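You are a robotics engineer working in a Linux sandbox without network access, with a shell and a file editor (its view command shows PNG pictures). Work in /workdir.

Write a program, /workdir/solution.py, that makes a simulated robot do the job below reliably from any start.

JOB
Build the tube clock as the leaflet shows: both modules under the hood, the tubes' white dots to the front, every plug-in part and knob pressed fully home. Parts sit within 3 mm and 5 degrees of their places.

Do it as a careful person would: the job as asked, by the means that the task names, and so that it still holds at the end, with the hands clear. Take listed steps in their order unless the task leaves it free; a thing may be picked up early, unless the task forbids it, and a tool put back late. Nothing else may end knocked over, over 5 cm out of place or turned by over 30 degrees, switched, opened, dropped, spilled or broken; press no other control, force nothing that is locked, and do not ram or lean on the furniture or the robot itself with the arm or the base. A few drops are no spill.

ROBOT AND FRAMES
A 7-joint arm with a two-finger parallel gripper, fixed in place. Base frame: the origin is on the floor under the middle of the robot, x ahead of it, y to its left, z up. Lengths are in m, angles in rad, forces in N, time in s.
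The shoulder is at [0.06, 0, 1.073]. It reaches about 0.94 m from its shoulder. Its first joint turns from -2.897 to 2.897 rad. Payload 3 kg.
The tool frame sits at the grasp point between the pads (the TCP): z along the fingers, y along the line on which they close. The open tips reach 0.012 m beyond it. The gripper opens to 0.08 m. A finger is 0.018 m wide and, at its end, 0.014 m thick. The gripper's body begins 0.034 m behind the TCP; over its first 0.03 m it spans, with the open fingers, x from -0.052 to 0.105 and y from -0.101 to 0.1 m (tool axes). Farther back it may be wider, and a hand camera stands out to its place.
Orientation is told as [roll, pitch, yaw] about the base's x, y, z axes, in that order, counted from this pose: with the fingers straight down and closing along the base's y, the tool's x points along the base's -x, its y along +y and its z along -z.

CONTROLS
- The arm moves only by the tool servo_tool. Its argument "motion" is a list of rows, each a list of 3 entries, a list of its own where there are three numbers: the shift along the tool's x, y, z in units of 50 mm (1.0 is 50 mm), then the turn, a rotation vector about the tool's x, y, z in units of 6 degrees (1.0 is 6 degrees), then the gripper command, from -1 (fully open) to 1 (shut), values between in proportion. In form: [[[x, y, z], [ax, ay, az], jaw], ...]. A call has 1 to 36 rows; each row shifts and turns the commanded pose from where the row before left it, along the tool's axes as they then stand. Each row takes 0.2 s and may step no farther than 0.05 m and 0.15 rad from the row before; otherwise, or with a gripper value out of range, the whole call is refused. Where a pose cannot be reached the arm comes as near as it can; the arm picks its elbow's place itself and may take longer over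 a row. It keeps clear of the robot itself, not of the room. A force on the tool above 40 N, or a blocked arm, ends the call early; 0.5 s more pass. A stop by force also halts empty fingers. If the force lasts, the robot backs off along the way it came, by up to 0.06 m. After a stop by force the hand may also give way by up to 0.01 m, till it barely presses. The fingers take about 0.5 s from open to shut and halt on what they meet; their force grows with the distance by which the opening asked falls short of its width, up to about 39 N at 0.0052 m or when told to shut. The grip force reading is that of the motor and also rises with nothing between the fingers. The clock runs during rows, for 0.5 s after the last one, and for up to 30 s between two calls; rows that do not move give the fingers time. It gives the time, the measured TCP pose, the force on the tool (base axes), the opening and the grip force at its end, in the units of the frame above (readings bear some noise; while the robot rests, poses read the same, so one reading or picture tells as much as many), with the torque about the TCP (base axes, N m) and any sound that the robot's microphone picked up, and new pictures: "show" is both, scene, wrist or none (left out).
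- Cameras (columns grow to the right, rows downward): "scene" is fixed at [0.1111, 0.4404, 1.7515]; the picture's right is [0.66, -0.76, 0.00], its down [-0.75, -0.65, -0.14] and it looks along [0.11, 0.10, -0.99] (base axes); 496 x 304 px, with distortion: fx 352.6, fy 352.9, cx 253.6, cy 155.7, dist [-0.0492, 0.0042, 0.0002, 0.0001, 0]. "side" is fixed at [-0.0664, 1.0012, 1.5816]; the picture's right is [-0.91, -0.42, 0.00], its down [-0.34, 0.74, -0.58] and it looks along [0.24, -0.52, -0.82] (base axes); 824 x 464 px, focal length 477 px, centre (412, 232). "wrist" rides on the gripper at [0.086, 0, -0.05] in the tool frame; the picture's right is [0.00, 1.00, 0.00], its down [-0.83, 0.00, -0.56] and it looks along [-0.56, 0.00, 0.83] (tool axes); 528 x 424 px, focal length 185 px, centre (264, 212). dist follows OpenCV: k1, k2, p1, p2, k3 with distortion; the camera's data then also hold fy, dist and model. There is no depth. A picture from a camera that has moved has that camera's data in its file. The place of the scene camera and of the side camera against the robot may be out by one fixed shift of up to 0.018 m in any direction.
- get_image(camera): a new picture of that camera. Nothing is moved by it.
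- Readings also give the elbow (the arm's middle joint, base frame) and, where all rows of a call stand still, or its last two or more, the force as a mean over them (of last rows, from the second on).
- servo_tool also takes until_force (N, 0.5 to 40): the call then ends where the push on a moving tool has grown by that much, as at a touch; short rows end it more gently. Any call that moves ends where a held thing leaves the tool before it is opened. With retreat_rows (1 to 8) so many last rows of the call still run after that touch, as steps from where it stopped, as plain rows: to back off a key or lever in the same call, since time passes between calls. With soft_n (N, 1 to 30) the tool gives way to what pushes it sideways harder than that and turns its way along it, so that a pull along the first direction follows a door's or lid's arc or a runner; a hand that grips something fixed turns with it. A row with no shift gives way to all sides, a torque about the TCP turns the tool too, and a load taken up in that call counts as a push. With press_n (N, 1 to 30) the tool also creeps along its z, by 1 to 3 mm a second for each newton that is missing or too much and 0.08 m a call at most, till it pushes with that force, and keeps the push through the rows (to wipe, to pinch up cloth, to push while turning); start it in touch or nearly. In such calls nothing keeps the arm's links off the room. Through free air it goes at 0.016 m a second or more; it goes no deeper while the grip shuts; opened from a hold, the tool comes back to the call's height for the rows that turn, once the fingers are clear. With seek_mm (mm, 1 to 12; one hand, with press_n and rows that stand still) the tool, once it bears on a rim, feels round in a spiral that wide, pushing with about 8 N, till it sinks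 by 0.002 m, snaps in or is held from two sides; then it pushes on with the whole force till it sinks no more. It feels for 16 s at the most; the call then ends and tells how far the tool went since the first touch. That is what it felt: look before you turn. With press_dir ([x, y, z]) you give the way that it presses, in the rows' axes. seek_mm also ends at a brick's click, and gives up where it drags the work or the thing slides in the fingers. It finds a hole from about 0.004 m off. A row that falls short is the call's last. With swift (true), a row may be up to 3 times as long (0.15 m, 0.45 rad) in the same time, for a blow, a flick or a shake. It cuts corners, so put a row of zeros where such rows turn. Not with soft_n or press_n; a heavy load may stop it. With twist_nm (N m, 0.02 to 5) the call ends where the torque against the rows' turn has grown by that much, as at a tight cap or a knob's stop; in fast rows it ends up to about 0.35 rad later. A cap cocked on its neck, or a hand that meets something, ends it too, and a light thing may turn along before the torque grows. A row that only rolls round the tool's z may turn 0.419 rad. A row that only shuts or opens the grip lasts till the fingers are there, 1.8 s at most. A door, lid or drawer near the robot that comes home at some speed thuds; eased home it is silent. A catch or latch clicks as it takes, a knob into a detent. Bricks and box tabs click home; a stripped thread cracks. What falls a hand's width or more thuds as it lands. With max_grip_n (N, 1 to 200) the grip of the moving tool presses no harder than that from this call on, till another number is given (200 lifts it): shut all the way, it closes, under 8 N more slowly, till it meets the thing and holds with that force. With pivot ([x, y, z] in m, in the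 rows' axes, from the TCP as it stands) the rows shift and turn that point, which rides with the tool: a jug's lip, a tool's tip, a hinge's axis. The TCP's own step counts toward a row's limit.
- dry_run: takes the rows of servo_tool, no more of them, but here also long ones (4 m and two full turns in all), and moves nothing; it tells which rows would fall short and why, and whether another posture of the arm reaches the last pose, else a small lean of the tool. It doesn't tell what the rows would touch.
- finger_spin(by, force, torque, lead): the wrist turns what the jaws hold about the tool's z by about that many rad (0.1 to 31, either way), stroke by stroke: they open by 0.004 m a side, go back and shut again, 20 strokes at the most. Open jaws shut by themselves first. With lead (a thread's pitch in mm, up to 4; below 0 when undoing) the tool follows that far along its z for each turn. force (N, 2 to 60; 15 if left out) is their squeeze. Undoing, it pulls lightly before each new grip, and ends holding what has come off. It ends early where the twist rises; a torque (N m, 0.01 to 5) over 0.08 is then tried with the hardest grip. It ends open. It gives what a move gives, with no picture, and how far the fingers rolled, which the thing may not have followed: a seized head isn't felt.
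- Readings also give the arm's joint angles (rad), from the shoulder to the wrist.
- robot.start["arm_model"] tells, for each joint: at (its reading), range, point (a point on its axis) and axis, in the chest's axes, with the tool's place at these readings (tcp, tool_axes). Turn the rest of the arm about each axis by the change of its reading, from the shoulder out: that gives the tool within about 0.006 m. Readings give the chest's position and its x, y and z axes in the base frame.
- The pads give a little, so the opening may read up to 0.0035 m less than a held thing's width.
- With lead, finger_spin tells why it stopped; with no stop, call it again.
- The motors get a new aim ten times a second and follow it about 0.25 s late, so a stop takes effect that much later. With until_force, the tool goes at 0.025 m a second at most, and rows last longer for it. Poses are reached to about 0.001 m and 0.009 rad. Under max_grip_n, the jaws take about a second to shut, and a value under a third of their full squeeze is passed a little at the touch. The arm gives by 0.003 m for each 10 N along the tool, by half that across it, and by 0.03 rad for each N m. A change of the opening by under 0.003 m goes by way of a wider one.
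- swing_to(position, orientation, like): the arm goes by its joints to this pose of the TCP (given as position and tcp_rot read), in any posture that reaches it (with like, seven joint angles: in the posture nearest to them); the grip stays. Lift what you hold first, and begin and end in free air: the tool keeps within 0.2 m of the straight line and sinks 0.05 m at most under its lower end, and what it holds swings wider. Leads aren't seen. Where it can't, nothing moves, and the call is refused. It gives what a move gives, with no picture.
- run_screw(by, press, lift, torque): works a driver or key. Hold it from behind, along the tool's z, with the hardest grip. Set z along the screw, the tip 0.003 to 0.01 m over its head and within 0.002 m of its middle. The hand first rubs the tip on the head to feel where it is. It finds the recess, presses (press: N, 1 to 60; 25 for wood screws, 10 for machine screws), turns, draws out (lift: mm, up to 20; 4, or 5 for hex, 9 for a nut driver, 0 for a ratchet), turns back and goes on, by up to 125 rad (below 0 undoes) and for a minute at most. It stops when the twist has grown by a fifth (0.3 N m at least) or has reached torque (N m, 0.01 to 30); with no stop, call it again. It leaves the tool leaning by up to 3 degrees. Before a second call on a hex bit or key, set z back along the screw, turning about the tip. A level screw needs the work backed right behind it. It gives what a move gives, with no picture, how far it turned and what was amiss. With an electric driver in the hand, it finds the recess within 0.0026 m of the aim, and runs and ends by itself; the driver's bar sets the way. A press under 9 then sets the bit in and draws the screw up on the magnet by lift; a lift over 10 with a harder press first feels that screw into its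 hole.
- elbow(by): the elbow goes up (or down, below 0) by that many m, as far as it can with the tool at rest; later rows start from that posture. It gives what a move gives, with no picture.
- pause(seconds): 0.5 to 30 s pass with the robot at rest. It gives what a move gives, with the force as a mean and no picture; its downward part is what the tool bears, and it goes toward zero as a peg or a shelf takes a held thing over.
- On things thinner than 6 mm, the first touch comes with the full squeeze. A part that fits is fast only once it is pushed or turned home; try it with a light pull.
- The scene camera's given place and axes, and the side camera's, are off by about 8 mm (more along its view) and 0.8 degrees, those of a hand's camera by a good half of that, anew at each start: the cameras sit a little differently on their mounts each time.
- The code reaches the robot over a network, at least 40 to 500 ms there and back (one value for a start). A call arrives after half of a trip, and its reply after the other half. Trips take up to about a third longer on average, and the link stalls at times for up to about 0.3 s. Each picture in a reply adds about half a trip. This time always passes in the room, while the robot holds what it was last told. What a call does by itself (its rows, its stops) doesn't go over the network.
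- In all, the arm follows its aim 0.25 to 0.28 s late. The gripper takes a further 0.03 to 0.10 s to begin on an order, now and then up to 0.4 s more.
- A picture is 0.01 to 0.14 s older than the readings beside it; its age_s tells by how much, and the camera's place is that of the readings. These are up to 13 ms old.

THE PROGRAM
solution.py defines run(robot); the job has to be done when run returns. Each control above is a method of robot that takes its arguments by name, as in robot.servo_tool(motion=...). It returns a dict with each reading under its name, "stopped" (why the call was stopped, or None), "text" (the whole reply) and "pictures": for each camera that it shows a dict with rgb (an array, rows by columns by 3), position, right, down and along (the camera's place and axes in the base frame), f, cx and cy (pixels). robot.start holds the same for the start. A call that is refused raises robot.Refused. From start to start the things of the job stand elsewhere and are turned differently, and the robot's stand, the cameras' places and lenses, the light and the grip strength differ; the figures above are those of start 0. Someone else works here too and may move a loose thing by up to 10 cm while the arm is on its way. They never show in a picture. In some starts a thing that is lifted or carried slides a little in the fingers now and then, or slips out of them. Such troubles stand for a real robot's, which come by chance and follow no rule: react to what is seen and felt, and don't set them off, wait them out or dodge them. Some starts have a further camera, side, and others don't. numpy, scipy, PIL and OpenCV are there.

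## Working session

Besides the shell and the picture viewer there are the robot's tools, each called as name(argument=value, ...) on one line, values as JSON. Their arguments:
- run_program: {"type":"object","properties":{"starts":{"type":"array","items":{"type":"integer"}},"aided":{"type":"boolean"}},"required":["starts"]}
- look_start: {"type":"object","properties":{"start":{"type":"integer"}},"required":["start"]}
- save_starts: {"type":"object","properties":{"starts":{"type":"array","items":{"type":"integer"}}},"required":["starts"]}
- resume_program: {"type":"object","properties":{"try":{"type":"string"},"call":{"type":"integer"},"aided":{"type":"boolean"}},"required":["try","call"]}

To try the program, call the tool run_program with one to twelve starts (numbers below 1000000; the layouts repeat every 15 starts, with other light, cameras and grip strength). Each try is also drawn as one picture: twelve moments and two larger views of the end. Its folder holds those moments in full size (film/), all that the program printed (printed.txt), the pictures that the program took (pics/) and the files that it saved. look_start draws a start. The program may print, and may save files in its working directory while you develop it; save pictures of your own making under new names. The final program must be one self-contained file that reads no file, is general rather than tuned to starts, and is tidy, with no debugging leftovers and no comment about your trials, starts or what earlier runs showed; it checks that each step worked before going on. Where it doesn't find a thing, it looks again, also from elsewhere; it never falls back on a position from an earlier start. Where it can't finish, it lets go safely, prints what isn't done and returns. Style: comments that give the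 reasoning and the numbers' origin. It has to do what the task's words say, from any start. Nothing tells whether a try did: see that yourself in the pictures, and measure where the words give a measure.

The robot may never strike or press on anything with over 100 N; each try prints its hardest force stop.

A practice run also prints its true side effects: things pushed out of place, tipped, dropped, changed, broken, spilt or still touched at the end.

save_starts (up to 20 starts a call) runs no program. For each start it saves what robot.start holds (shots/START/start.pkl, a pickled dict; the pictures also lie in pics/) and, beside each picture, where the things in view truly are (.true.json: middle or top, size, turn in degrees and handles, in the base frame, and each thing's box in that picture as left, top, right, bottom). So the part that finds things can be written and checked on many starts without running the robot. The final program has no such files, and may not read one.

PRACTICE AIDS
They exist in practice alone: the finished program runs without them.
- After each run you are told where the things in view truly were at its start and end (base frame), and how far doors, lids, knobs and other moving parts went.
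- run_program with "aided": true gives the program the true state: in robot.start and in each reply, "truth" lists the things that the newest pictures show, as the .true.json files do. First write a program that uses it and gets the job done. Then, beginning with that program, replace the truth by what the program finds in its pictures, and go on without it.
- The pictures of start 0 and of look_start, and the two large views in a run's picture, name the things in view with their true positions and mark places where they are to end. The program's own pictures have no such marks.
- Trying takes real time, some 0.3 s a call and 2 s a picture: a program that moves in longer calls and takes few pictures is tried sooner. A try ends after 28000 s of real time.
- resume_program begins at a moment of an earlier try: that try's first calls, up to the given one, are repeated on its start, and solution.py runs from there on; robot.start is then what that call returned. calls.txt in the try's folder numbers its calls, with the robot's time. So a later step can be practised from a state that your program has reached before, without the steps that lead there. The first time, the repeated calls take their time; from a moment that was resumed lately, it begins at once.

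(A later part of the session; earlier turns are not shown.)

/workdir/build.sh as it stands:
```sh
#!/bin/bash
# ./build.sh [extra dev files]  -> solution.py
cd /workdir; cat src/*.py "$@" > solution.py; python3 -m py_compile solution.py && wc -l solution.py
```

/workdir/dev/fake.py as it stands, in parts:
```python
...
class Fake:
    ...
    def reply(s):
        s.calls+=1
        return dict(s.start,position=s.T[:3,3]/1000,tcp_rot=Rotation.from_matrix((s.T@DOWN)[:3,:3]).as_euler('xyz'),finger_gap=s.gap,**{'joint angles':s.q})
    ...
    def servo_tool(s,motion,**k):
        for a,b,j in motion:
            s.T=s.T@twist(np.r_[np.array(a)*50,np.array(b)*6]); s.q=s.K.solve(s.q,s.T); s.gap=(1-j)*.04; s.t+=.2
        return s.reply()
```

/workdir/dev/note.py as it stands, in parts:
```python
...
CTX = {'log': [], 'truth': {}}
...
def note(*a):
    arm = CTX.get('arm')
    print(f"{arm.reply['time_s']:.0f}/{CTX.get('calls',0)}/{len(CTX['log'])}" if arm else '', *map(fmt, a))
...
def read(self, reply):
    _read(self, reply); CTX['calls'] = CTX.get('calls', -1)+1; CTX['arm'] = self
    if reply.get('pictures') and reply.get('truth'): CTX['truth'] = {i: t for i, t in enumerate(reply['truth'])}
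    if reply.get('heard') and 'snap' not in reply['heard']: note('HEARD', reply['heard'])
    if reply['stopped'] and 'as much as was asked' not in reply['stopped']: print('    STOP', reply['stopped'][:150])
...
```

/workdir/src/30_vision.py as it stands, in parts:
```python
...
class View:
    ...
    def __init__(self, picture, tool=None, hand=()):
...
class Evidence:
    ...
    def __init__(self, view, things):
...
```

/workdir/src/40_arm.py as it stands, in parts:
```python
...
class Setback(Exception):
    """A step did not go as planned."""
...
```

```bash
cd /workdir && cat src/80_hands.py src/90_job.py dev/note.py dev/rep.py dev/pr.sh dev/ed.py dev/core.py
```

```text
# ---------------------------------------------------------------------------
# Handling
# ---------------------------------------------------------------------------


class Hands:
    """Carries out plans, and checks each step by sight and feel."""

    def __init__(self, eyes):
        self.eyes, self.pilot, self.arm, self.bench = eyes, eyes.pilot, eyes.arm, eyes.bench

    def descend(self, *path):
        """Go down at a creep; anything that is in the way stops the hand at 6 N."""
        if not self.arm.move(path, step=10, until_force=6):
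            self.check_hold()
            raise Setback(f"the hand met something: {self.arm.reply['stopped']}")

    def check_hold(self):
        """The fingers close on nothing when a part has slipped out."""
        pilot = self.pilot
        if pilot.held and self.arm.gap < 4:
            self.bench.forget(pilot.held)
            name, pilot.held = pilot.held.kind.name, None
            raise Setback(f"the {name} is not in the hand")

    def pick(self, plan):
        arm, pilot, thing, visit = self.arm, self.pilot, plan.thing, plan.fetch
        arm.grip(visit.opening)
        pilot.travel(visit.over, visit.joints)
        view, seen = self.eyes.snap(), thing.pose
        thing.doubted = True
        if not self.eyes.confirm(thing, view) or self.eyes.missing([view]):
            raise Setback("something has been moved")
        # In the hand the hood will hide the base, so this is the last look at that.
        if thing.kind is HOOD and not self.eyes.confirm(self.bench.base, view):
            raise Setback("the base has been moved")
        # The close look from several sides is better than this one picture, unless the part has been nudged.
        if apart(seen, thing.pose)[0] < 1:
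            thing.pose = seen
        tool = thing.pose @ plan.grasp.pose
        self.descend(short_of(tool), tool)
        arm.settle(tool)
        grasp = inverse(thing.pose) @ arm.pose
        arm.grip(0)
        note("gripped", arm.gap, plan.grasp.width, arm.force, untwist(inverse(tool) @ arm.pose))
        # The pads give by up to 3.5 mm.
        if not -4.5 < arm.gap - plan.grasp.width < 2:
            arm.grip(visit.opening)
            raise Setback(f"the fingers missed the {thing.kind.name}")
        # Shutting has drawn the part to the middle between the pads.
        pilot.held, pilot.hold = thing, plan.grasp
        pilot.grasp = grasp @ shift(0, (inverse(grasp) @ plan.grasp.pose)[1, 3], 0)
        lifted = arm.move([raised(arm.aim, 14)], step=3) and arm.move([raised(tool, visit.over[2, 3] - visit.tool[2, 3])])
        self.check_hold()
        if not lifted:
            raise Setback(f"the {thing.kind.name} does not come up: {arm.reply['stopped']}")

    def carry(self, plan):
        """Bring the part over its goal, and see how it sits in the hand there."""
        if plan.fetch:
            self.pick(plan)
        self.pilot.travel(plan.bring.over, plan.bring.joints)
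        view = self.eyes.snap()
        self.check_hold()
        self.eyes.check_grasp(view)
        return view

    def let_go(self, plan):
        arm, pilot = self.arm, self.pilot
        arm.unload()
        pilot.held.pose, pilot.held = arm.pose @ inverse(pilot.grasp), None
        arm.grip(plan.bring.opening)
        arm.move([short_of(arm.aim), plan.bring.over], step=10)

    def touch(self, tool):
        """Go down towards a pose till the part bears on something."""
        self.arm.move([tool], step=3, until_force=3)
        self.check_hold()

    def set_down(self, plan):
        """Put a part on the mat, and look at how it has come to rest."""
        self.carry(plan)
        tool = plan.goal @ self.pilot.grasp
        self.descend(raised(tool, 8))
        self.arm.settle(raised(tool, 8))
        self.touch(raised(tool, -6))
        note("set down", untwist(inverse(tool) @ self.arm.pose), self.arm.force)
        self.let_go(plan)
        if plan.thing.kind is HOOD:
            self.bench.forget(plan.thing)
            self.eyes.find_hood(self.eyes.sweep())
        elif not self.eyes.inspect(plan.thing):
            raise Setback(f"the {plan.thing.kind.name} is not where it was put")

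    def enter(self, home, kind):
        """Work a part into the mouth of its socket with a light push, which cannot jam it. True if it is in."""
        arm = self.arm
        mouth = raised(home, kind.stroke + 3)
        centre = apply(home @ inverse(self.pilot.grasp), (0, 0, 0))

        def sinks(force, **options):
            """A part that rests on the rim or in the chamfer stays above two thirds of its stroke."""
            arm.press(force, **options)
            self.check_hold()
            note("   pressed", untwist(inverse(home) @ arm.pose), arm.force, arm.reply["torque"], arm.heard.split(), arm.reply["stopped"])
            return "snap" in arm.heard or min(rim - home[2, 3], kind.stroke) - (arm.pose[2, 3] - home[2, 3]) > 2.8

        self.descend(mouth)
        for count, angle in enumerate(WIGGLES[kind]):
            swivel = shift(*centre) @ turn("z", angle) @ shift(*-centre)
            if count:
                arm.move([raised(arm.pose, mouth[2, 3] - arm.pose[2, 3]), swivel @ mouth], step=5)
            arm.settle(swivel @ mouth)
            self.touch(swivel @ raised(home, -2))
            note("  touch", angle, untwist(inverse(home) @ arm.pose))
            rim = home[2, 3] + kind.stroke
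            if sinks(10, rows=8, soft_n=2) or (kind is not LAMP and sinks(10, seek_mm=4)):
                return True
        return False

    def plug(self, plan, seat=None):
        """Put a part into a seat on the base and press it home, or without a seat into its holder."""
        arm, bench, thing, kind = self.arm, self.bench, plan.thing, plan.thing.kind
        base = bench.base.pose
        view = self.carry(plan)
        goal = plan.goal
        if seat is not None:
            if kind is not HOOD and not self.eyes.confirm(bench.base, view):
                raise Setback("the base has been moved")
            goal = bench.base.pose @ inverse(base) @ goal
        home = goal @ self.pilot.grasp
        arm.heard = ""
        if not self.enter(home, kind):
            raise Setback(f"the {kind.name} does not go in")
        latches = seat is not None and kind is not HOOD
        for force in (20, 26) if latches else (6,):
            arm.press(force, rows=8, soft_n=2)
            note("   home", force, untwist(inverse(home) @ arm.pose), arm.force, arm.reply["torque"], arm.heard.split())
            if "snap" in arm.heard:
                break
        if latches and "snap" not in arm.heard:
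            raise Setback(f"the {kind.name} does not snap home")
        self.let_go(plan)
        thing.pose, thing.doubted = goal, False
        if seat is not None:
            bench.forget(thing)
            bench.fitted[thing] = seat
            bench.put_base(bench.base.pose)
        if not self.eyes.confirm(thing, self.eyes.snap()):
            thing.doubted = True
            raise Setback(f"the {kind.name} does not sit right")


# Turns (degrees) at which a part is offered to its socket. Each step is under twice the peg's play.
WIGGLES = {BLUE: (0, 5, -5), PURPLE: (0, 5, -5), HOOD: (0, 0.5, -0.5), TUBE: (0, 4, -4, 8, -8), KNOB: (0, 0),
           LAMP: (*range(0, 91, 10), *range(-10, -91, -10))}

# ---------------------------------------------------------------------------
# The job
# ---------------------------------------------------------------------------


class Job:
    def __init__(self, robot):
        self.robot, self.arm = robot, Arm(robot)
        self.bench = self.pilot = self.eyes = self.hands = None
        self.views = [View(picture) for picture in robot.start["pictures"].values()]
        self.surveys = 0

    def get_bearings(self):
        """Find the mat in the pictures so far, and by it all the large things."""
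        arm = self.arm
        mat, quality = find_mat(self.views, arm.kinematics.points[0])
        note("mat", quality)
        if quality < 0.28:
            self.look_round()
            raise Setback("the mat is not in sight")
        bench = Bench(mat)
        eyes = Eyes(Pilot(arm, bench), self.robot.start)
        views = eyes.sweep(20 * self.surveys)
        self.surveys += 1
        self.views = views[:4]
        eyes.calibrate(views)
        self.bench, self.pilot, self.eyes, self.hands = bench, eyes.pilot, eyes, Hands(eyes)
        eyes.spot(views)

    def look_round(self):
        """More pictures while nothing is known: from a little higher up, with the hand turned."""
        arm = self.arm
        tool = tool_at((*arm.pose[:2, 3], max(arm.pose[2, 3], 1150)), heading(arm.pose[:3, 1]) - 90 + 70)
        for goal in (raised(arm.pose, tool[2, 3] - arm.pose[2, 3]), tool):
            joints = arm.kinematics.posture(goal)
            if joints is not None:
                arm.swing(goal, joints)
        arm.move([], rest=1, show="both")
        self.views = self.views[-3:] + [View(picture) for picture in arm.reply["pictures"].values()]

    def take_stock(self):
        """After a setback: see afresh where everything is, from other sides than before."""
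        bench, eyes, pilot = self.bench, self.eyes, self.pilot
        self.arm.unload()
        pilot.rise()
        if pilot.held and self.arm.gap < 4:
            bench.forget(pilot.held)
            pilot.held = None
        if not pilot.held:
            self.arm.grip(80)
        self.surveys += 1
        views = eyes.sweep((0, 25, -25)[self.surveys % 3])
        base = bench.base.pose
        eyes.find_base(views)
        eyes.nudge(bench.base, views, FLAT * [5, 5, 0, 0, 0, 2], reaches=(5, 3, 2, 2))
        for thing in eyes.missing(views) + [thing for thing in bench.loose if thing.doubted or thing.kind is HOOD]:
            if thing is not pilot.held:
                bench.forget(thing)
        if bench.lacking(HOOD):
            eyes.find_hood(views)
        eyes.spot(views)
        # Unless the base's move explains the setback, a fresh grasp is the best cure.
        if pilot.held and apart(base, bench.base.pose)[0] < 3:
            self.put_right(pilot.held)

    def open_steps(self):
        """The leaflet's steps that are not done yet: a kind of part with its empty seats."""
        taken = list(self.bench.fitted.values()) if self.bench else []
        steps = [(kind, [seat for seat in seats if not any(seat is other for other in taken)]) for kind, seats in STEPS]
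        return [(kind, seats) for kind, seats in steps if seats]

    def put_right(self, thing):
        """Set a part down so that it is easier to take. False if it cannot be moved."""
        plan, into_holder = Planner(self.pilot, thing).put_right()
        note("put right", thing, plan, into_holder)
        if plan:
            (self.hands.plug if into_holder else self.hands.set_down)(plan)
        return plan is not None

    def clear_way(self, plan):
        """Move a loose part that is in the way of a plan. False if there is none that can be moved."""
        movers = plan.bring.movers + (plan.fetch.movers if plan.fetch else [])
        return not self.pilot.held and any(other is not plan.thing and Obstacles([other]).gap(movers) < 3 and self.put_right(other)
                   for other in self.bench.loose)

    def advance(self, kind, seats):
        """Fit one part of this kind, or move something so that it can be fitted."""
        bench, shoulder = self.bench, self.arm.kinematics.points[0]
        # Far parts need a tilted hand, for which there is most room while the base is empty.
        parts = sorted((thing for thing in bench.loose if thing.kind is kind and self.pilot.held in (None, thing)),
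                       key=lambda thing: -np.linalg.norm(thing.middle - shoulder))
        places = [bench.base.pose @ seat for seat in seats]
        for thing in parts:
            plan = Planner(self.pilot, thing).plug_into(places)
            note("plug", thing, plan)
            if plan:
                return self.hands.plug(plan, seats[np.argmin([apart(place, plan.goal)[0] for place in places])])
        for thing in parts:
            unhindered = Planner(self.pilot, thing, bench.loose)
            plan = unhindered.plug_into(places)
            if (plan and self.clear_way(plan)) or self.put_right(thing):
                return None
            plan = unhindered.put_right()[0]
            if plan and self.clear_way(plan):
                return None
        raise Setback(f"there is no way to take a {kind.name}" if parts else f"a {kind.name} is not in sight")

    def work(self):
        """Go through the steps; give up on one that ten moves have not finished."""
        in_doubt, moves, most_fitted = False, 0, 0
        while self.open_steps() and moves < 10:
            try:
                moves += 1
                if not self.bench:
                    self.get_bearings()
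                elif in_doubt:
                    self.take_stock()
                in_doubt = False
                if self.open_steps():
                    self.advance(*self.open_steps()[0])
            except Setback as setback:
                print(f"Setback: {setback}.")
                in_doubt = True
            if self.bench and len(self.bench.fitted) > most_fitted:
                moves, most_fitted = 0, len(self.bench.fitted)


def run(robot):
    job = Job(robot)
    job.work()
    job.pilot.rise()
    for kind, seats in job.open_steps():
        print(f"Not done: {len(seats)} x {kind.name}.")

# ---- development only ----
import pickle, time, atexit
CTX = {'log': [], 'truth': {}}
def fmt(x):
    M = CTX.get('bench').mat.pose if CTX.get('bench') else np.eye(4)
    if isinstance(x, Thing):
        P = inverse(M) @ x.pose; s = f"<{x.kind.name.split()[0]} {fmt(P[:3,3])} t{lean(P):.1f} y{heading(P[:3,0]):.1f}"
        T = [t for t in CTX['truth'].values() if x.kind.name.split()[0].replace('knob','brass') in t['name'] and t['name'] != 'clock']
        if T:
            t = min(T, key=lambda t: np.linalg.norm(np.array(t['centre'])*1000-x.middle))
            s += f" err{fmt(x.middle-np.array(t['centre'])*1000)} t{t['tilt']} y{t['yaw']+45:.0f}"
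        return s+'>'
    if isinstance(x, Plan):
        g = x.grasp; v = lambda w: 'held' if w is None else f"(y{(heading((inverse(M)@w.tool)[:3,1])+360)%360-180:.0f} t{lean(w.tool@DOWN):.0f} o{w.opening:.0f} r{w.room:.0f})"
        return f"[cost {x.cost:.1f} tcp{fmt(g.pose[:3,3])} tilt {g.tilt:.0f} {v(x.fetch)} -> {fmt((inverse(M)@x.goal)[:3,3])} t{lean(x.goal):.0f} {v(x.bring)}]"
    if isinstance(x, (np.ndarray, list)) and len(x) and not isinstance(x[0], str):
        d = 2 if np.abs(x).max() < .5 else 1
        return '('+' '.join(f"{round(float(a),d)+0:g}" for a in np.ravel(x))+')'
    if isinstance(x, (float, np.floating)): return f"{x:.2f}"
    return str(x)[:60]
def note(*a):
    arm = CTX.get('arm')
    print(f"{arm.reply['time_s']:.0f}/{CTX.get('calls',0)}/{len(CTX['log'])}" if arm else '', *map(fmt, a))
_read, _snap, _einit = Arm.read, Eyes.snap, Eyes.__init__
def read(self, reply):
    _read(self, reply); CTX['calls'] = CTX.get('calls', -1)+1; CTX['arm'] = self
    if reply.get('pictures') and reply.get('truth'): CTX['truth'] = {i: t for i, t in enumerate(reply['truth'])}
    if reply.get('heard') and 'snap' not in reply['heard']: note('HEARD', reply['heard'])
    if reply['stopped'] and 'as much as was asked' not in reply['stopped']: print('    STOP', reply['stopped'][:150])
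def snap(self):
    v = _snap(self); a = self.arm; b = self.bench
    CTX['log'].append(dict(T=a.pose, gap=a.gap, pic=a.reply['pictures']['wrist'], truth=a.reply.get('truth'), q=a.joints, mount=self.mount, mat=b.mat.pose, t=a.reply['time_s'],
        leaflet=b.leaflet.pose, base=b.base.pose, things=[(t.kind.name, t.pose, t in b.fitted, t is self.pilot.held) for t in list(b.fitted)+b.loose]))
    return v
def einit(self, *a):
    _einit(self, *a); CTX['bench'] = self.bench; CTX['mount'] = self.mount; CTX['mat'] = self.bench.mat.pose
Arm.read, Eyes.snap, Eyes.__init__ = read, snap, einit
_run = run
def run(robot):
    t = time.process_time()
    try: _run(robot)
    finally:
        pickle.dump(dict(log=CTX['log'], mat=CTX.get('mat'), mount=CTX.get('mount')), open('log.pkl', 'wb')); note('END cpu', time.process_time()-t)
from core import *
class A: pass
KINDS={k.name:k for k in KIT}
class Log:
    def __init__(s,run):
        s.D=pickle.load(open(glob.glob(f'/workdir/runs/{run}*')[0]+'/log.pkl','rb')); s.L=s.D['log']
    def state(s,i):
        l=s.L[i]; b=Bench(l['mat']); b.leaflet.pose=l['leaflet']; b.base.pose=l['base']; e=Eyes.__new__(Eyes); e.bench=b; e.mount=l['mount']; e.pilot=A(); e.pilot.held=None
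        for n,P,f,h in l['things']:
            t=Thing(KINDS[n],P)
            if f: b.fitted[t]=inverse(b.base.pose)@P
            else: b.loose.append(t)
            if h: e.pilot.held=t; e.pilot.grasp=inverse(P)@l['T']
        s.e,s.b=e,b; CTX['bench']=b; s.truth(i); return e,b
    def truth(s,i): CTX['truth']=dict(enumerate(s.L[i]['truth'] or []))
    def view(s,i):
        l=s.L[i]; v=View(l['pic'],l['T'],hand(l['T'],l['gap'])); v.pose=l['T']@s.e.mount; v.balance(s.b.things); return v
def show(ims,cols,scale=1): mont(ims,cols,scale,'/workdir/pics/a.png')
#!/bin/bash
# pr.sh RUNDIR-glob [grep pattern]
for d in $(ls -d runs/$1*/); do echo "## $d"; grep -E "${2:-.}" $d/printed.txt | sed -e 's/  */ /g' | cut -c1-${3:-190}; done
def edit(p,*pairs):
    p='/workdir/src/'+p; s=open(p).read()
    for a,b in pairs:
        assert a in s,(p,a)
        s=s.replace(a,b)
    open(p,'w').write(s)
def between(p,a,b,new):
    p='/workdir/src/'+p; s=open(p).read(); i=s.index(a); j=s.index(b,i) if b else len(s); open(p,'w').write(s[:i]+new+s[j:])
import pickle,sys,glob,time,json
sys.path.insert(0,'/workdir/dev')
from mont import mont
for _f in sorted(glob.glob('/workdir/src/*.py'))+['/workdir/dev/note.py']: exec(compile(open(_f).read(),_f,'exec'))
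np.set_printoptions(precision=2,suppress=True,linewidth=160)
def overlay(view,things,subjects,centre,r,s,reach=2,gain=1.0):
    c=np.round(view.project(np.array(centre,float))).astype(int) if len(centre)==3 else np.array(centre)
    rx,ry=(r,r) if np.isscalar(r) else r
    A=np.array([[s,0,-(c[0]-rx)*s],[0,s,-(c[1]-ry)*s]],float)
    im=cv2.warpAffine(np.clip(view.rgb/view.gain*gain,0,255).astype(np.uint8),A,(int(2*rx*s),int(2*ry*s)),flags=cv2.INTER_CUBIC)
    for t in subjects:
        e=Edges(view,t,things,reach)
        if not len(e.points): continue
        m=e.misfit()
        for p,w,d in zip(e.pixels,e.weight,m):
            q=A@np.r_[p,1]; cv2.circle(im,(int(q[0]*16),int(q[1]*16)),int(16*max(.6,s/5)),(0,255,0) if w>0 and abs(d)<.7 else (255,0,0),-1,cv2.LINE_AA,4)
    return im[::-1,::-1].copy()
def ortho(view,M,us,vs,z,s,plane='uv'):
    U,V=np.meshgrid(np.arange(us[0],us[1],1/s),np.arange(vs[1],vs[0],-1/s))
    P=np.dstack([U,V,0*U+z]) if plane=='uv' else np.dstack([U,0*U+z,V]) if plane=='uz' else np.dstack([0*U+z,U,V])
    px=view.project(apply(M,P)).astype('f4')
    im=np.clip(cv2.remap(view.rgb,px[...,0],px[...,1],cv2.INTER_CUBIC)/view.gain,0,255).astype(np.uint8)
    for u in range(int(np.ceil(us[0]/10))*10,int(us[1]),10):
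        x=int(round((u-us[0])*s)); cv2.line(im,(x,0),(x,5),(255,255,0)); cv2.putText(im,str(u),(x-8,16),0,.33,(255,255,0))
    for v in range(int(np.ceil(vs[0]/10))*10,int(vs[1]),10):
        y=int(round((vs[1]-v)*s)); cv2.line(im,(0,y),(5,y),(255,255,0)); cv2.putText(im,str(v),(7,y+3),0,.33,(255,255,0))
    return im
```

```bash
cd /workdir && python3 - <<'E'
s=open('dev/note.py').read()
s=s.replace("""    print(f"{arm.reply['time_s']:.0f}/{CTX.get('calls',0)}/{len(CTX['log'])}" if arm else '', *map(fmt, a))""",
"""    print(f"{arm.reply['time_s']:.0f}/{CTX.get('calls',0)}/{len(CTX['log'])}" if arm else '', *map(fmt, a), file=CTX.get('out'), flush=True)""")
s=s.replace("print('    STOP', reply['stopped'][:150])","note('    STOP', reply['stopped'][:60], reply['stopped'][60:120])")
s=s.replace("""    t = time.process_time()
    try""","""    t = time.process_time(); CTX['out'] = open('notes.txt', 'w')
    try""")
s=s.replace("_run = run","""_sinit = Setback.__init__
def sinit(self, *a):
    Exception.__init__(self, *a); note('SETBACK', *a)
Setback.__init__ = sinit
_run = run""")
open('dev/note.py','w').write(s)
s=open('dev/pr.sh').read().replace('printed.txt','notes.txt')
open('dev/pr.sh','w').write(s)
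E
./build.sh dev/note.py
```

```text
1873 solution.py
```

run_program(starts=[1], aided=true)

```text
start 1: the program ran to its end; ended at 845 s after 401 calls; force stops 0; side effects: none; picture: runs/014_start1/film.png
truly, at the start (base frame, m): clock hood middle [0.269, 0.368, 0.766], turned -45.0 degrees; blue power module middle [0.417, 0.198, 0.762], turned -45.0 degrees; purple timer module middle [0.099, 0.516, 0.762], turned -45.0 degrees; number tube middle [0.156, 0.679, 0.786], turned -45.0 degrees; number tube middle [0.205, 0.629, 0.786], turned -45.0 degrees; number tube middle [0.53, 0.304, 0.786], turned -45.0 degrees; number tube middle [0.58, 0.255, 0.786], turned -45.0 degrees; colon lamp middle [0.12, 0.637, 0.779], turned -89.0 degrees; brass knob middle [0.092, 0.615, 0.758], turned -45.0 degrees; brass knob middle [0.495, 0.212, 0.758], turned -45.0 degrees; clock base middle [0.361, 0.46, 0.783], turned -45.0 degrees; clock board middle [0.318, 0.417, 0.75], turned -45.0 degrees; clock leaflet middle [0.632, 0.564, 0.873], turned -35.0 degrees
truly, at the end (base frame, m): clock hood middle [0.36, 0.46, 0.788], turned -45.0 degrees; blue power module middle [0.282, 0.538, 0.787], turned -45.0 degrees; purple timer module middle [0.44, 0.38, 0.786], turned -45.0 degrees; number tube middle [0.31, 0.511, 0.831], turned -44.0 degrees; number tube middle [0.411, 0.409, 0.831], turned -45.0 degrees; number tube middle [0.384, 0.436, 0.831], turned -44.0 degrees; number tube middle [0.337, 0.484, 0.831], turned -44.0 degrees; colon lamp middle [0.361, 0.459, 0.826], turned -39.0 degrees; brass knob middle [0.259, 0.561, 0.814], turned 88.0 degrees; brass knob middle [0.462, 0.358, 0.814], turned 75.0 degrees; clock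 base middle [0.36, 0.459, 0.783], turned -45.0 degrees; clock board middle [0.318, 0.417, 0.75], turned -45.0 degrees; clock leaflet middle [0.632, 0.564, 0.873], turned -35.0 degrees
Setback: something has been moved.
```

```bash
cd /workdir && dev/pr.sh 014 . 170 | grep -v -E "seed|detail"
```

```text
## runs/014_start1/
0/0/0 mat 0.37
30/14/7 base 0.56
30/14/7 calibrated 0.72 (0.5 -0.5 -2 -0.1 -0.2 -0.1)
30/14/7 leaflet <leaflet (116.5 328.3 -10.3) t0.0 y11.0 err(0.5 3.2 -1.5) t0 y10>
59/20/10 found 0.50 0.68 <blue (224.7 -85.5 2.5) t1.5 y0.2 err(-0.1 -0.2 0.8) t0 y0>
59/20/10 fine <blue (225.3 -85.5 2.6) t0.0 y-0.1 err(0 -0.4 0.9) t0 y0>
73/26/13 found 0.59 0.71 <purple (-224.8 -85.3 2.6) t0.4 y-0.1 err(-0.14 -0.1 0.35) t0 y0>
73/26/13 fine <purple (-224.8 -85.2 2.6) t0.0 y-0.1 err(-0.13 -0.09 0.41) t0 y0>
92/32/16 found 0.47 0.88 <knob (270.3 -20.4 0.8) t0.3 y105.7 err(-0.1 -0.1 0.5) t0 y0>
92/32/16 fine <knob (270.3 -20.3 0.8) t0.0 y105.3 err(-0.07 -0.09 0.49) t0 y0>
109/39/19 found 0.46 0.86 <knob (-300.1 -19.8 0.6) t1.2 y92.5 err(-0.12 0.29 0.32) t0 y0>
109/39/19 fine <knob (-299.9 -19.8 0.7) t0.0 y92.2 err(-0.07 0.22 0.44) t0 y0>
127/45/22 found 0.31 0.29 <colon (-227.5 66 2.4) t6.7 y4.0 err(87.1 -11.5 2) t0 y-44>
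147/51/25 found 0.30 0.26 <colon (226.9 73.9 0.1) t10.3 y16.9 err(414 -332 -0.6) t0 y-44>
165/57/28 found 0.35 0.26 <colon (298.1 72.9 0.7) t8.9 y22.9 err(464.1 -381.5 0.1) t0 y-44>
184/65/31 found 0.40 0.86 <number (-300 70.2 2.3) t0.3 y154.0 err(-0.32 -0.09 0.11) t0 y0>
194/67/32 fine <number (-299.8 70.2 2.1) t0.0 y-0.2 err(-0.48 -0.25 -0.18) t0 y0>
205/73/35 found 0.41 0.85 <number (-230 69.9 2) t0.1 y150.5 err(-0.02 0.38 -0.21) t0 y0>
214/75/36 fine <number (-229.9 70 1.8) t0.0 y-0.2 err(-0.19 0.23 -0.48) t0 y0>
230/81/39 found 0.40 0.87 <number (300.4 69.6 2.3) t0.3 y153.6 err(-0.1 -0.6 0.1) t0 y0>
236/83/40 fine <number (299.9 69.6 2) t0.0 y-0.0 err(-0.6 -0.5 -0.3) t0 y0>
250/89/43 found 0.39 0.87 <number (230.1 69.8 2) t0.2 y149.5 err(0.35 0.23 -0.28) t0 y0>
257/91/44 fine <number (230 70.2 2) t0.0 y-0.1 err(0.33 0.26 -0.24) t0 y0>
257/91/44 plug <blue (225.3 -85.5 2.6) t0.0 y-0.1 err(0 -0.4 0.9) t0 y0> [cost 2.2 tcp(0 5 24) tilt 0 (y90 t0 o40 r10) -> (-111.7 60.2 25) t0 (y90 t0 o40 r9)]
267/94/45 confirm blue module 0.80 (0.18 -0.25 0 0 0 0.13)
276/99/45 gripped 22.80 24 (0.6 0.5 0.5) (0.6 0.3 -0.7 -0.3 0 0)
284/103/46 in hand 0.72 0.39 (-1 0.2 0.8 0.3 4.1 -0.1)
284/103/46 in hand 0.54 0.34 (1.8 0 -3.7 0.3 -13 -0.3)
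284/103/46 confirm base 0.63 (0.11 -0.24 0 0 0 0.1)
290/106/46 touch 0 (-0.9 0.2 -5.4 0.1 -0.1 -0.2)
292/107/46 pressed (-0.7 0.1 -1.4 -0.2 -0.2 -0.1) (-1.6 -1.9 7.6) (-0.17 0.08 0.03) ['snap'] None
294/108/46 home 20 (-0.7 0.2 -1.2 0.2 -0.3 -0.1) (-2 -1.9 18.7) (-0.14 0.06 0.01) ['snap']
302/112/47 confirm blue module 0.75 (0.1 -0.3 0 0 0 0.6)
302/112/47 plug <purple (-224.8 -85.2 2.6) t0.0 y-0.1 err(-0.13 -0.09 0.41) t0 y0> [cost 2.8 tcp(0 4 25.5) tilt 0 (y75 t0 o41 r8) -> (112.4 59.9 25) t0 (y75 t0 o41 r9)]
312/115/48 confirm purple module 0.80 (0.1 -0.5 0 0 0 -0.2)
321/120/48 gripped 22.50 25 (0.4 0.2 0.9) (0.1 -1 -0.4 0.2 0.4 0)
329/124/49 in hand 0.59 0.58 (-0.1 0.6 0.4 -0.2 1.7 0.3)
329/124/49 in hand 0.55 0.59 (-0.5 0.7 0.7 -0.3 1.7 0.3)
329/124/49 confirm base 0.61 (-0.9 -0.3 0 0 0 0.1)
334/126/49 touch 0 (0 -0.5 -6.5 0.2 0.2 -0.3)
336/127/49 pressed (0.5 -0.5 -1.2 0.2 0.1 -0.3) (-0.3 -1.2 6.6) (-0.02 0.01 -0.05) ['snap'] None
339/128/49 home 20 (0.4 -0.1 -0.8 0.6 0.1 -0.3) (-1.8 -1.9 18.6) (-0.05 0.03 0) ['snap']
346/132/50 confirm purple module 0.79 (0.2 -0.1 0 0 0 -0.7)
346/132/50 plug <hood (0.1 -70 0) t0.0 y-0.0 err(-25.3 16.7 -0.2) t0 y0> [cost 0.4 tcp(0 0 24) tilt 0 (y90 t0 o74 r20) -> (-0.5 59.5 22) t0 (y90 t0 o74 r12)]
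351/135/51 confirm hood 0.03 (-0.23 0 0 0 0 0.2)
351/135/51 SETBACK something has been moved
384/150/58 base 0.55
384/150/58 hood 0.88 <hood (29.2 -63.9 0.2) t0.4 y-0.4 err(-0.4 0.5 0) t0 y0>
384/150/58 hood <hood (29.3 -64 0.4) t0.0 y-0.1 err(-0.36 0.31 0.19) t0 y0>
414/156/61 found 0.30 0.79 <colon (-295.9 15.3 0.5) t0.5 y-35.6 err(-0.44 -0.05 0.28) t0 y-44>
414/156/61 fine <colon (-295.7 15.1 0.5) t0.0 y-37.6 err(-0.46 -0.07 0.31) t0 y-44>
414/156/61 plug <hood (29.3 -64 0.4) t0.0 y-0.1 err(-0.36 0.31 0.19) t0 y0> [cost 0.4 tcp(0 0 24) tilt 0 (y90 t0 o74 r14) -> (0.4 59.7 22) t0 (y90 t0 o74 r12)]
422/159/62 confirm hood 0.99 (0.28 -0.06 0 0 0 -0.02)
422/159/62 confirm base 0.66 (-0.2 0.5 0 0 0 0)
432/164/62 gripped 57.90 58 (-0.1 -0.1 0.6) (0.19 0.11 -0.16 0 0 0.03)
438/168/63 in hand 0.90 0.65 (0.1 0.2 0.9 0.1 -0.2 0)
438/168/63 in hand 0.04 0.78 (-3.8 0.1 -11.3 0 -41.4 0)
446/173/63 touch 0 (-0.2 -0.1 -1.3 0.1 0.3 0)
449/174/63 pressed (-0.4 -0.18 -0.12 0.24 -0.09 -0.04) (-0.9 -2 8.4) (-0.22 -0.17 -0.24) [] None
451/175/63 home 6 (-0.1 0.5 0 0.1 -0.7 -0.4) (-0.7 0.2 4.9) (-0.3 -0.3 -0.6) []
458/179/64 confirm hood 1.00 (-0.6 -0.5 0 0 0 0.3)
458/179/64 plug <colon (-295.7 15.1 0.5) t0.0 y-37.6 err(-0.46 -0.07 0.31) t0 y-44> [cost 1.8 tcp(0 0 42) tilt 0 (y-38 t0 o29 r5) -> (0.2 60.2 46) t0 (y60 t0 o29 r20)]
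468/182/65 confirm colon lamp 0.67 (-0.31 0.35 0 0 0 -0.01)
477/187/65 gripped 10.70 13 (0.01 -0.01 0.06) (-0.4 -0.8 0 0.3 0 0.3)
485/191/66 in hand 0.80 0.25 (-1.6 0 1.5 0.1 -0.9 0)
485/191/66 in hand 0.59 0.31 (-5.4 -0.1 5.4 0 -1.8 0)
485/191/66 confirm base 0.94 (-0.38 -0.45 0 0 0 0.35)
492/195/66 touch 0 (0 0 -7.4 -0.2 0.2 -0.4)
494/196/66 pressed (-1.3 -0.5 -6.8 0.1 -0.1 -0.4) (-1.7 -0.4 8.9) (0 0.04 -0.01) [] None
499/201/66 touch 10 (-0.4 0.3 -7.4 0 -0.1 -10.3)
502/202/66 pressed (-0.7 -0.1 -7 0.2 -0.1 -10.3) (-1.5 -0.4 9.2) (-0.03 0.09 0.04) [] None
505/205/66 touch 20 (0 -0.1 -7.4 0.3 0.1 -19.7)
507/206/66 pressed (-0.5 -0.4 -6.7 0.4 -0.1 -19.7) (-0.5 -1.1 9.2) (0 -0.02 0) [] None
511/209/66 touch 30 (-0.2 -0.4 -7.4 0.4 0.1 -30.4)
513/210/66 pressed (-0.5 -0.7 -6.2 0.5 0 -30.4) (-0.6 -1.1 9.1) (-0.06 0.01 0.02) [] None
518/214/66 touch 40 (0.4 -0.8 -7.9 0.5 -0.3 -40.2)
520/215/66 pressed (0.1 -0.9 -6.2 0.7 -0.4 -40.1) (-0.7 -1.2 9.3) (-0.02 0.03 0) [] None
525/219/66 touch 50 (0.3 -1 -7.4 0.5 -0.3 -49.7)
527/220/66 pressed (-0.2 -1.2 -6.4 0.7 -0.4 -49.6) (-0.9 -1.5 9.1) (0 0.02 -0.04) [] None
532/225/66 touch 60 (-0.2 -0.7 -7.2 1.2 -0.3 -60.2)
535/226/66 pressed (-0.2 -1.1 -6.4 0.9 -0.3 -60.1) (-0.8 -1.4 9.3) (-0.02 0.02 -0.04) [] None
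538/229/66 touch 70 (-0.2 -1.1 -7.2 1 -0.2 -69.7)
541/230/66 pressed (-0.3 -1.3 -6.6 1.1 -0.2 -69.7) (-0.5 -1.5 9.1) (-0.03 0 0) [] None
545/234/66 touch 80 (-0.3 -1.4 -7.2 1.2 -0.2 -79.9)
548/235/66 pressed (-0.5 -0.9 -6.5 1.4 -0.2 -79.9) (-0.7 -1.4 9.1) (-0.03 0.03 0.01) [] None
550/237/66 touch 90 (-1 -1.1 -6.7 1.1 -0.3 -89.8)
553/238/66 pressed (-1 -0.9 -6.1 1.3 -0.1 -89.8) (0 -0.9 8.7) (-0.05 -0.01 0.02) [] None
560/243/66 touch -10 (0.3 -0.5 -6.9 -0.2 -0.2 10.2)
563/244/66 pressed (-0.2 -0.4 -6.3 -0.1 -0.3 10.3) (-0.7 -1.6 9) (0.01 0 -0.01) [] None
568/249/66 touch -20 (-0.6 0.3 -6.8 -0.3 -0.3 19.7)
570/250/66 pressed (-0.4 0 -6.1 -0.2 -0.4 19.7) (-0.4 -1.1 8.9) (-0.02 -0.01 0.02) [] None
576/255/66 touch -30 (0 0.5 -6.5 -0.8 0 30.4)
578/256/66 pressed (0.1 0.3 -5.6 -0.6 -0.2 30.4) (-0.5 -1.6 9.4) (-0.04 0.01 -0.03) [] None
584/261/66 touch -40 (-0.1 0.6 -6.1 -0.7 0.1 40.1)
586/262/66 pressed (0.2 0.8 -3.5 -0.6 -0.1 40.2) (-0.1 -1.7 7.9) (-0.03 -0.01 -0.03) [] None
589/263/66 home 20 (0.1 0.5 0.9 -0.6 -0.2 40.2) (-0.7 -2.1 16.6) (-0.03 0.07 -0.01) ['snap']
596/267/67 confirm colon lamp 0.86 (-0.7 0.7 0 0 0 -0.1)
596/267/67 plug <number (-299.8 70.2 2.1) t0.0 y-0.2 err(-0.48 -0.25 -0.18) t0 y0> [cost 0.0 tcp(0 0 45) tilt 0 (y60 t0 o36 r9) -> (-72.2 59.3 46) t0 (y60 t0 o36 r18)]
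603/270/68 confirm number tube 0.92 (-0.18 -0.13 0 0 0 -0.04)
609/272/68 gripped 18.10 20 (0.15 0.2 -0.17) (0.01 0.12 -0.08 -0.11 0 -0.07)
616/276/69 in hand 0.83 0.38 (-0.4 0.3 0.1 0 -1.4 0)
616/276/69 in hand 0.74 0.38 (-1.9 0.2 1 -0.1 0.7 0)
616/276/69 confirm base 0.84 (-0.05 0.29 0 0 0 0.05)
621/279/69 touch 0 (-0.1 -0.4 -8.2 0.1 -0.2 -0.1)
624/280/69 pressed (-0.9 -0.4 -4.3 0 0.3 -0.1) (-0.1 0 7.7) (-0.01 -0.01 0.01) [] None
626/281/69 home 20 (-0.6 -0.6 -0.6 -0.2 -0.2 -0.1) (-1.6 -1.8 17.1) (0.03 0.1 -0.01) ['snap']
632/285/70 confirm number tube 0.79 (-0.2 0.6 0 0 0 0.1)
632/285/70 plug <number (-229.9 70 1.8) t0.0 y-0.2 err(-0.19 0.23 -0.48) t0 y0> [cost 0.0 tcp(0 0 45) tilt 0 (y45 t0 o36 r20) -> (71.8 60.5 46) t0 (y45 t0 o36 r18)]
637/288/71 confirm number tube 0.90 (-0.09 0.14 0 0 0 -0.08)
646/293/71 gripped 18.10 20 (0 -0.2 0.9) (0.7 -0.5 0 -0.3 -0.1 -0.1)
656/299/72 in hand 0.71 0.40 (-0.6 0.1 0.9 0.1 -1.9 0)
656/299/72 in hand 0.62 0.38 (-0.3 0.1 2.2 0.3 -7.5 0)
656/299/72 confirm base 0.75 (-0.15 -0.03 0 0 0 -0.04)
660/301/72 touch 0 (-0.3 0.4 -8.3 0.1 0 0.1)
663/302/72 pressed (-0.3 0.2 -4 0.2 -0.1 0) (-0.7 -1 7.7) (-0.02 0.04 0.05) [] None
665/303/72 home 20 (-0.31 0.3 0.16 0.37 -0.48 0.05) (-1.3 -2 16.7) (0.11 0.05 -0.01) ['snap']
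671/307/73 confirm number tube 0.74 (-0.5 0.2 0 0 0 -0.4)
671/307/73 plug <number (299.9 69.6 2) t0.0 y-0.0 err(-0.6 -0.5 -0.3) t0 y0> [cost 0.0 tcp(0 0 45) tilt 0 (y60 t0 o36 r9) -> (-34.4 59.8 46) t0 (y60 t0 o36 r8)]
677/310/74 confirm number tube 0.85 (0.13 0.01 0 0 0 -0.14)
684/313/74 gripped 18.30 20 (-0.02 -0.23 -0.21) (0.01 0.32 0.03 -0.17 -0.29 0.04)
692/319/75 in hand 0.83 0.40 (0.1 0.2 -0.2 0.2 -1.3 0)
692/319/75 in hand 0.72 0.40 (-0.1 0.2 0 0.1 -1.3 0)
692/319/75 confirm base 0.83 (0.32 0.02 0 0 0 -0.07)
698/321/75 touch 0 (-0.4 0.1 -7.3 0.1 -0.2 -0.3)
701/322/75 pressed (-0.2 0 -4.6 0.3 -0.3 -0.3) (-1.7 -0.4 8.1) (0.01 0.05 0.04) [] None
703/323/75 home 20 (-0.4 -0.2 -0.5 0.3 -0.6 -0.2) (-1.4 -1.7 17) (0.06 0.12 0.03) ['snap']
710/327/76 confirm number tube 0.74 (-0.41 0.3 0 0 0 -0.09)
710/327/76 plug <number (230 70.2 2) t0.0 y-0.1 err(0.33 0.26 -0.24) t0 y0> [cost 0.1 tcp(0 0 45) tilt 0 (y60 t0 o36 r20) -> (33.9 60.2 46) t0 (y60 t0 o36 r8)]
717/330/77 confirm number tube 0.92 (0.5 -0.3 0 0 0 -0.1)
726/335/77 gripped 18.20 20 (-0.01 -0.05 -0.06) (0.07 -0.48 0.06 -0.17 -0.34 0.01)
734/341/78 in hand 0.79 0.46 (0.1 0.4 -0.4 -0.1 -1.8 0)
734/341/78 in hand 0.66 0.48 (-2.8 0.3 2.8 -0.1 -1.3 0)
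734/341/78 confirm base 0.84 (-0.42 0.05 0 0 0 -0.14)
743/346/78 touch 0 (-0.5 -0.1 -7.6 0.3 0.1 0.1)
745/347/78 pressed (-0.6 -0.1 -4.7 0.4 0.1 0.1) (-1 -1.4 7.9) (-0.06 0.05 -0.03) [] None
748/348/78 home 20 (-0.2 -0.3 -0.8 0.1 -0.3 0.1) (-1.6 -2.3 17.3) (0.04 0.12 0.01) ['snap']
755/352/79 confirm number tube 0.68 (-0.45 0.26 0 0 0 -0.09)
755/352/79 plug <knob (-299.9 -19.8 0.7) t0.0 y92.2 err(-0.07 0.22 0.44) t0 y0> [cost 3.8 tcp(0 0 14) tilt 0 (y-88 t0 o37 r20) -> (-144.5 59.8 56) t0 (y45 t0 o37 r4)]
765/357/80 confirm knob 0.90 (0.37 -0.36 0 0 0 0.05)
774/362/80 gripped 19.80 21 (0.21 0.19 0.1) (0.01 -0.17 0.19 0.4 0 -0.05)
783/366/81 in hand 0.92 0.58 (-2.6 0.1 1.1 0.1 1.8 0)
783/366/81 in hand 0.53 0.63 (-5.7 0.1 1.8 0 -15.1 0)
783/366/81 confirm base 0.62 (0.7 0.3 0 0 0 0.3)
790/371/81 touch 0 (-0.3 -0.3 -9.5 0.2 0.4 0.3)
792/372/81 pressed (-0.5 -0.4 -9.4 0.2 0.1 0.2) (-0.9 -1.7 8.8) (0.04 0 0) [] None
796/373/81 STOP stopped in row 6: it sank and bears again, or is held from t wo sides; the commanded pose is now the measured one
796/373/81 pressed (-2.3 -0.1 0.5 0.1 0.5 0.3) (-0.6 -0.6 6.5) (0.01 -0.03 0.01) ['snap'] stopped in row 6: it sank and bears again, or is held from t
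798/374/81 home 20 (-2.3 -0.1 0.6 0.3 0 0.5) (-1.3 -2.8 17.4) (-0.08 0.03 -0.08) ['snap']
804/378/82 confirm knob 0.84 (-0.5 0.9 0 0 0 0)
804/378/82 plug <knob (270.3 -20.3 0.8) t0.0 y105.3 err(-0.07 -0.09 0.49) t0 y0> [cost 3.5 tcp(0 0 14) tilt 0 (y-75 t0 o37 r20) -> (144.2 61.4 56) t0 (y45 t0 o37 r4)]
812/383/83 confirm knob 0.94 (0.5 0 0 0 0 0)
819/386/83 gripped 20.10 21 (-0.29 0.05 0.02) (0.7 0.3 0.4 0 0 0)
826/390/84 in hand 0.91 0.36 (-2.5 0.1 1.6 0.1 2.7 0)
826/390/84 in hand 0.85 0.40 (-5 0 2.7 -0.1 -4.8 0)
826/390/84 confirm base 0.65 (-0.6 -0.7 0 0 0 0)
833/395/84 touch 0 (0.2 0.1 -8.8 0 0.1 0.3)
836/396/84 pressed (-0.7 0.4 0.7 0.1 0 0.3) (-0.1 0.3 4.4) (-0.01 -0.04 0) ['snap'] None
838/397/84 home 20 (-1 0.3 0.9 0.2 -0.2 0.3) (-2.8 -0.9 18.1) (-0.06 0.1 -0.03) ['snap']
844/401/85 confirm knob 0.56 (-0.04 -0.32 0 0 0 -0.04)
844/401/85 END cpu 108.03
```

View /workdir/runs/014_start1/film.png

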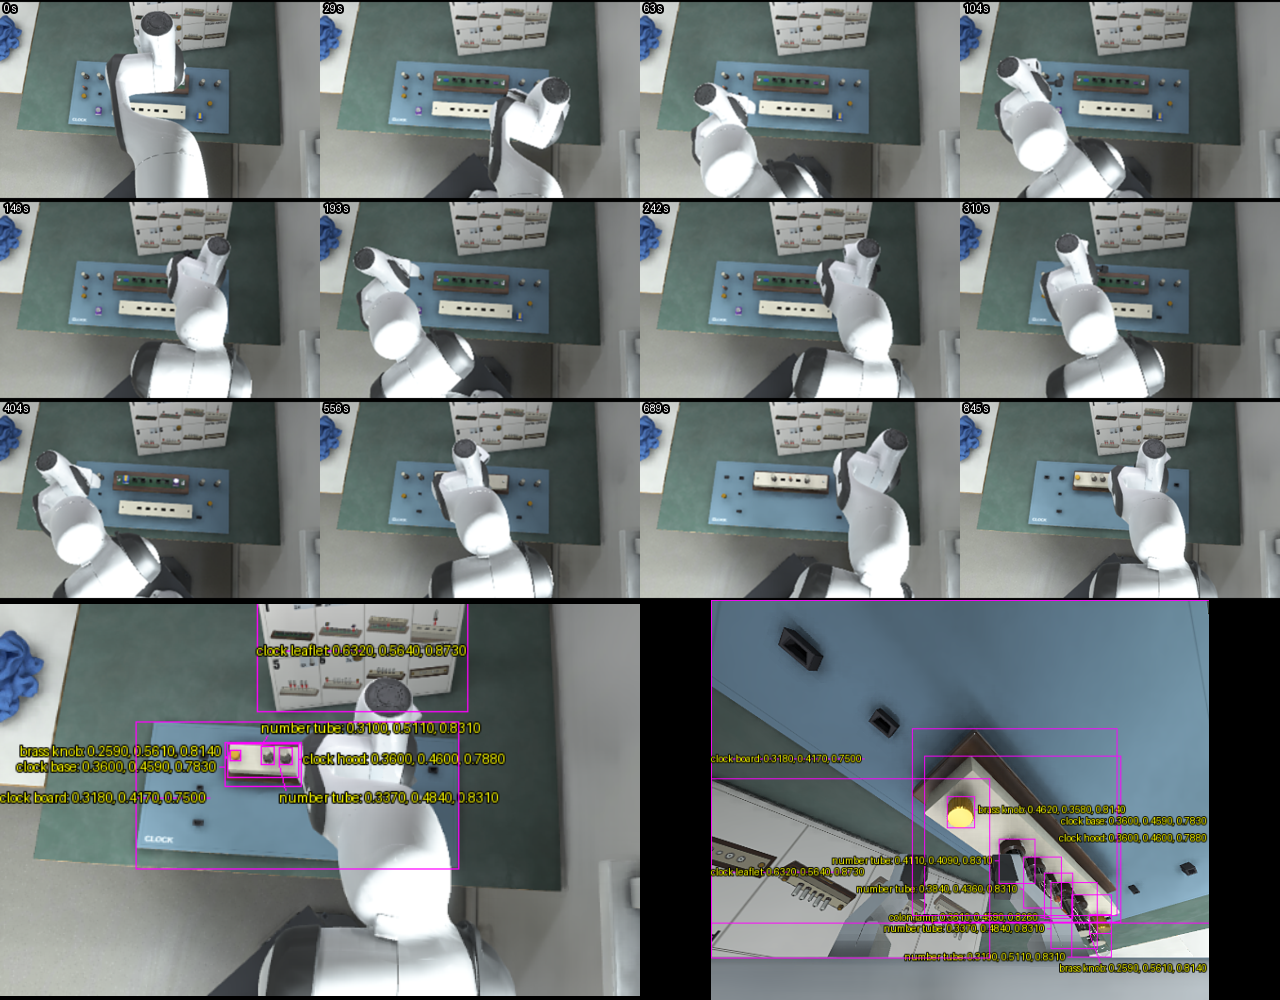

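```bash
cd /workdir && cp solution.py dev/sol_014.py && sed -n 260,266p runs/014_start1/calls.txt | cut -c1-250; cat > solution.py <<'E'
import numpy as np
def run(robot):
    def show(tag, r):
        t=[x for x in r.get('truth',[]) if 'lamp' in x['name']]; b=[x for x in r.get('truth',[]) if 'hood' in x['name']]
        print(tag, 'z%.1f'%(r['position'][2]*1000), 'yaw%.1f'%np.degrees(r['tcp_rot'][2]), r.get('mean force',r['contact_force']), r['torque'], t and (t[0]['yaw'],t[0]['tilt'],t[0]['centre'][2]), b and b[0]['yaw'], r.get('heard'), (r['stopped'] or '')[:40])
    S=[[0,0,0],[0,0,0],1]
    show('start', robot.servo_tool(motion=[S]*8, press_n=4, soft_n=2, show='wrist'))
    for d in [1]*7+[-1]*9:
        show(f'turn {d}', robot.servo_tool(motion=[[[0,0,0],[0,0,d*.25],1]]*2+[S], show='wrist'))
    for d in (1,-1,1):
        show(f'twist {d}', robot.servo_tool(motion=[[[0,0,0],[0,0,d*.1],1]]*36, twist_nm=0.04, show='wrist'))
    show('back', robot.servo_tool(motion=[[[0,0,0],[0,0,-.25],1]]*4+[S], show='wrist'))
    show('home', robot.servo_tool(motion=[S]*8, press_n=20, soft_n=2, show='wrist'))
    show('ease', robot.servo_tool(motion=[S]*8, press_n=2, soft_n=1, show='wrist'))
    for d in (1,-1):
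        show(f'twist {d}', robot.servo_tool(motion=[[[0,0,0],[0,0,d*.1],1]]*30, twist_nm=0.04, show='wrist'))
E
```

```text
260 582.6 s servo_tool
261 584.1 s servo_tool
262 586.4 s servo_tool
263 588.6 s servo_tool
264 591.1 s servo_tool
265 592.4 s servo_tool
266 594.6 s servo_tool
```

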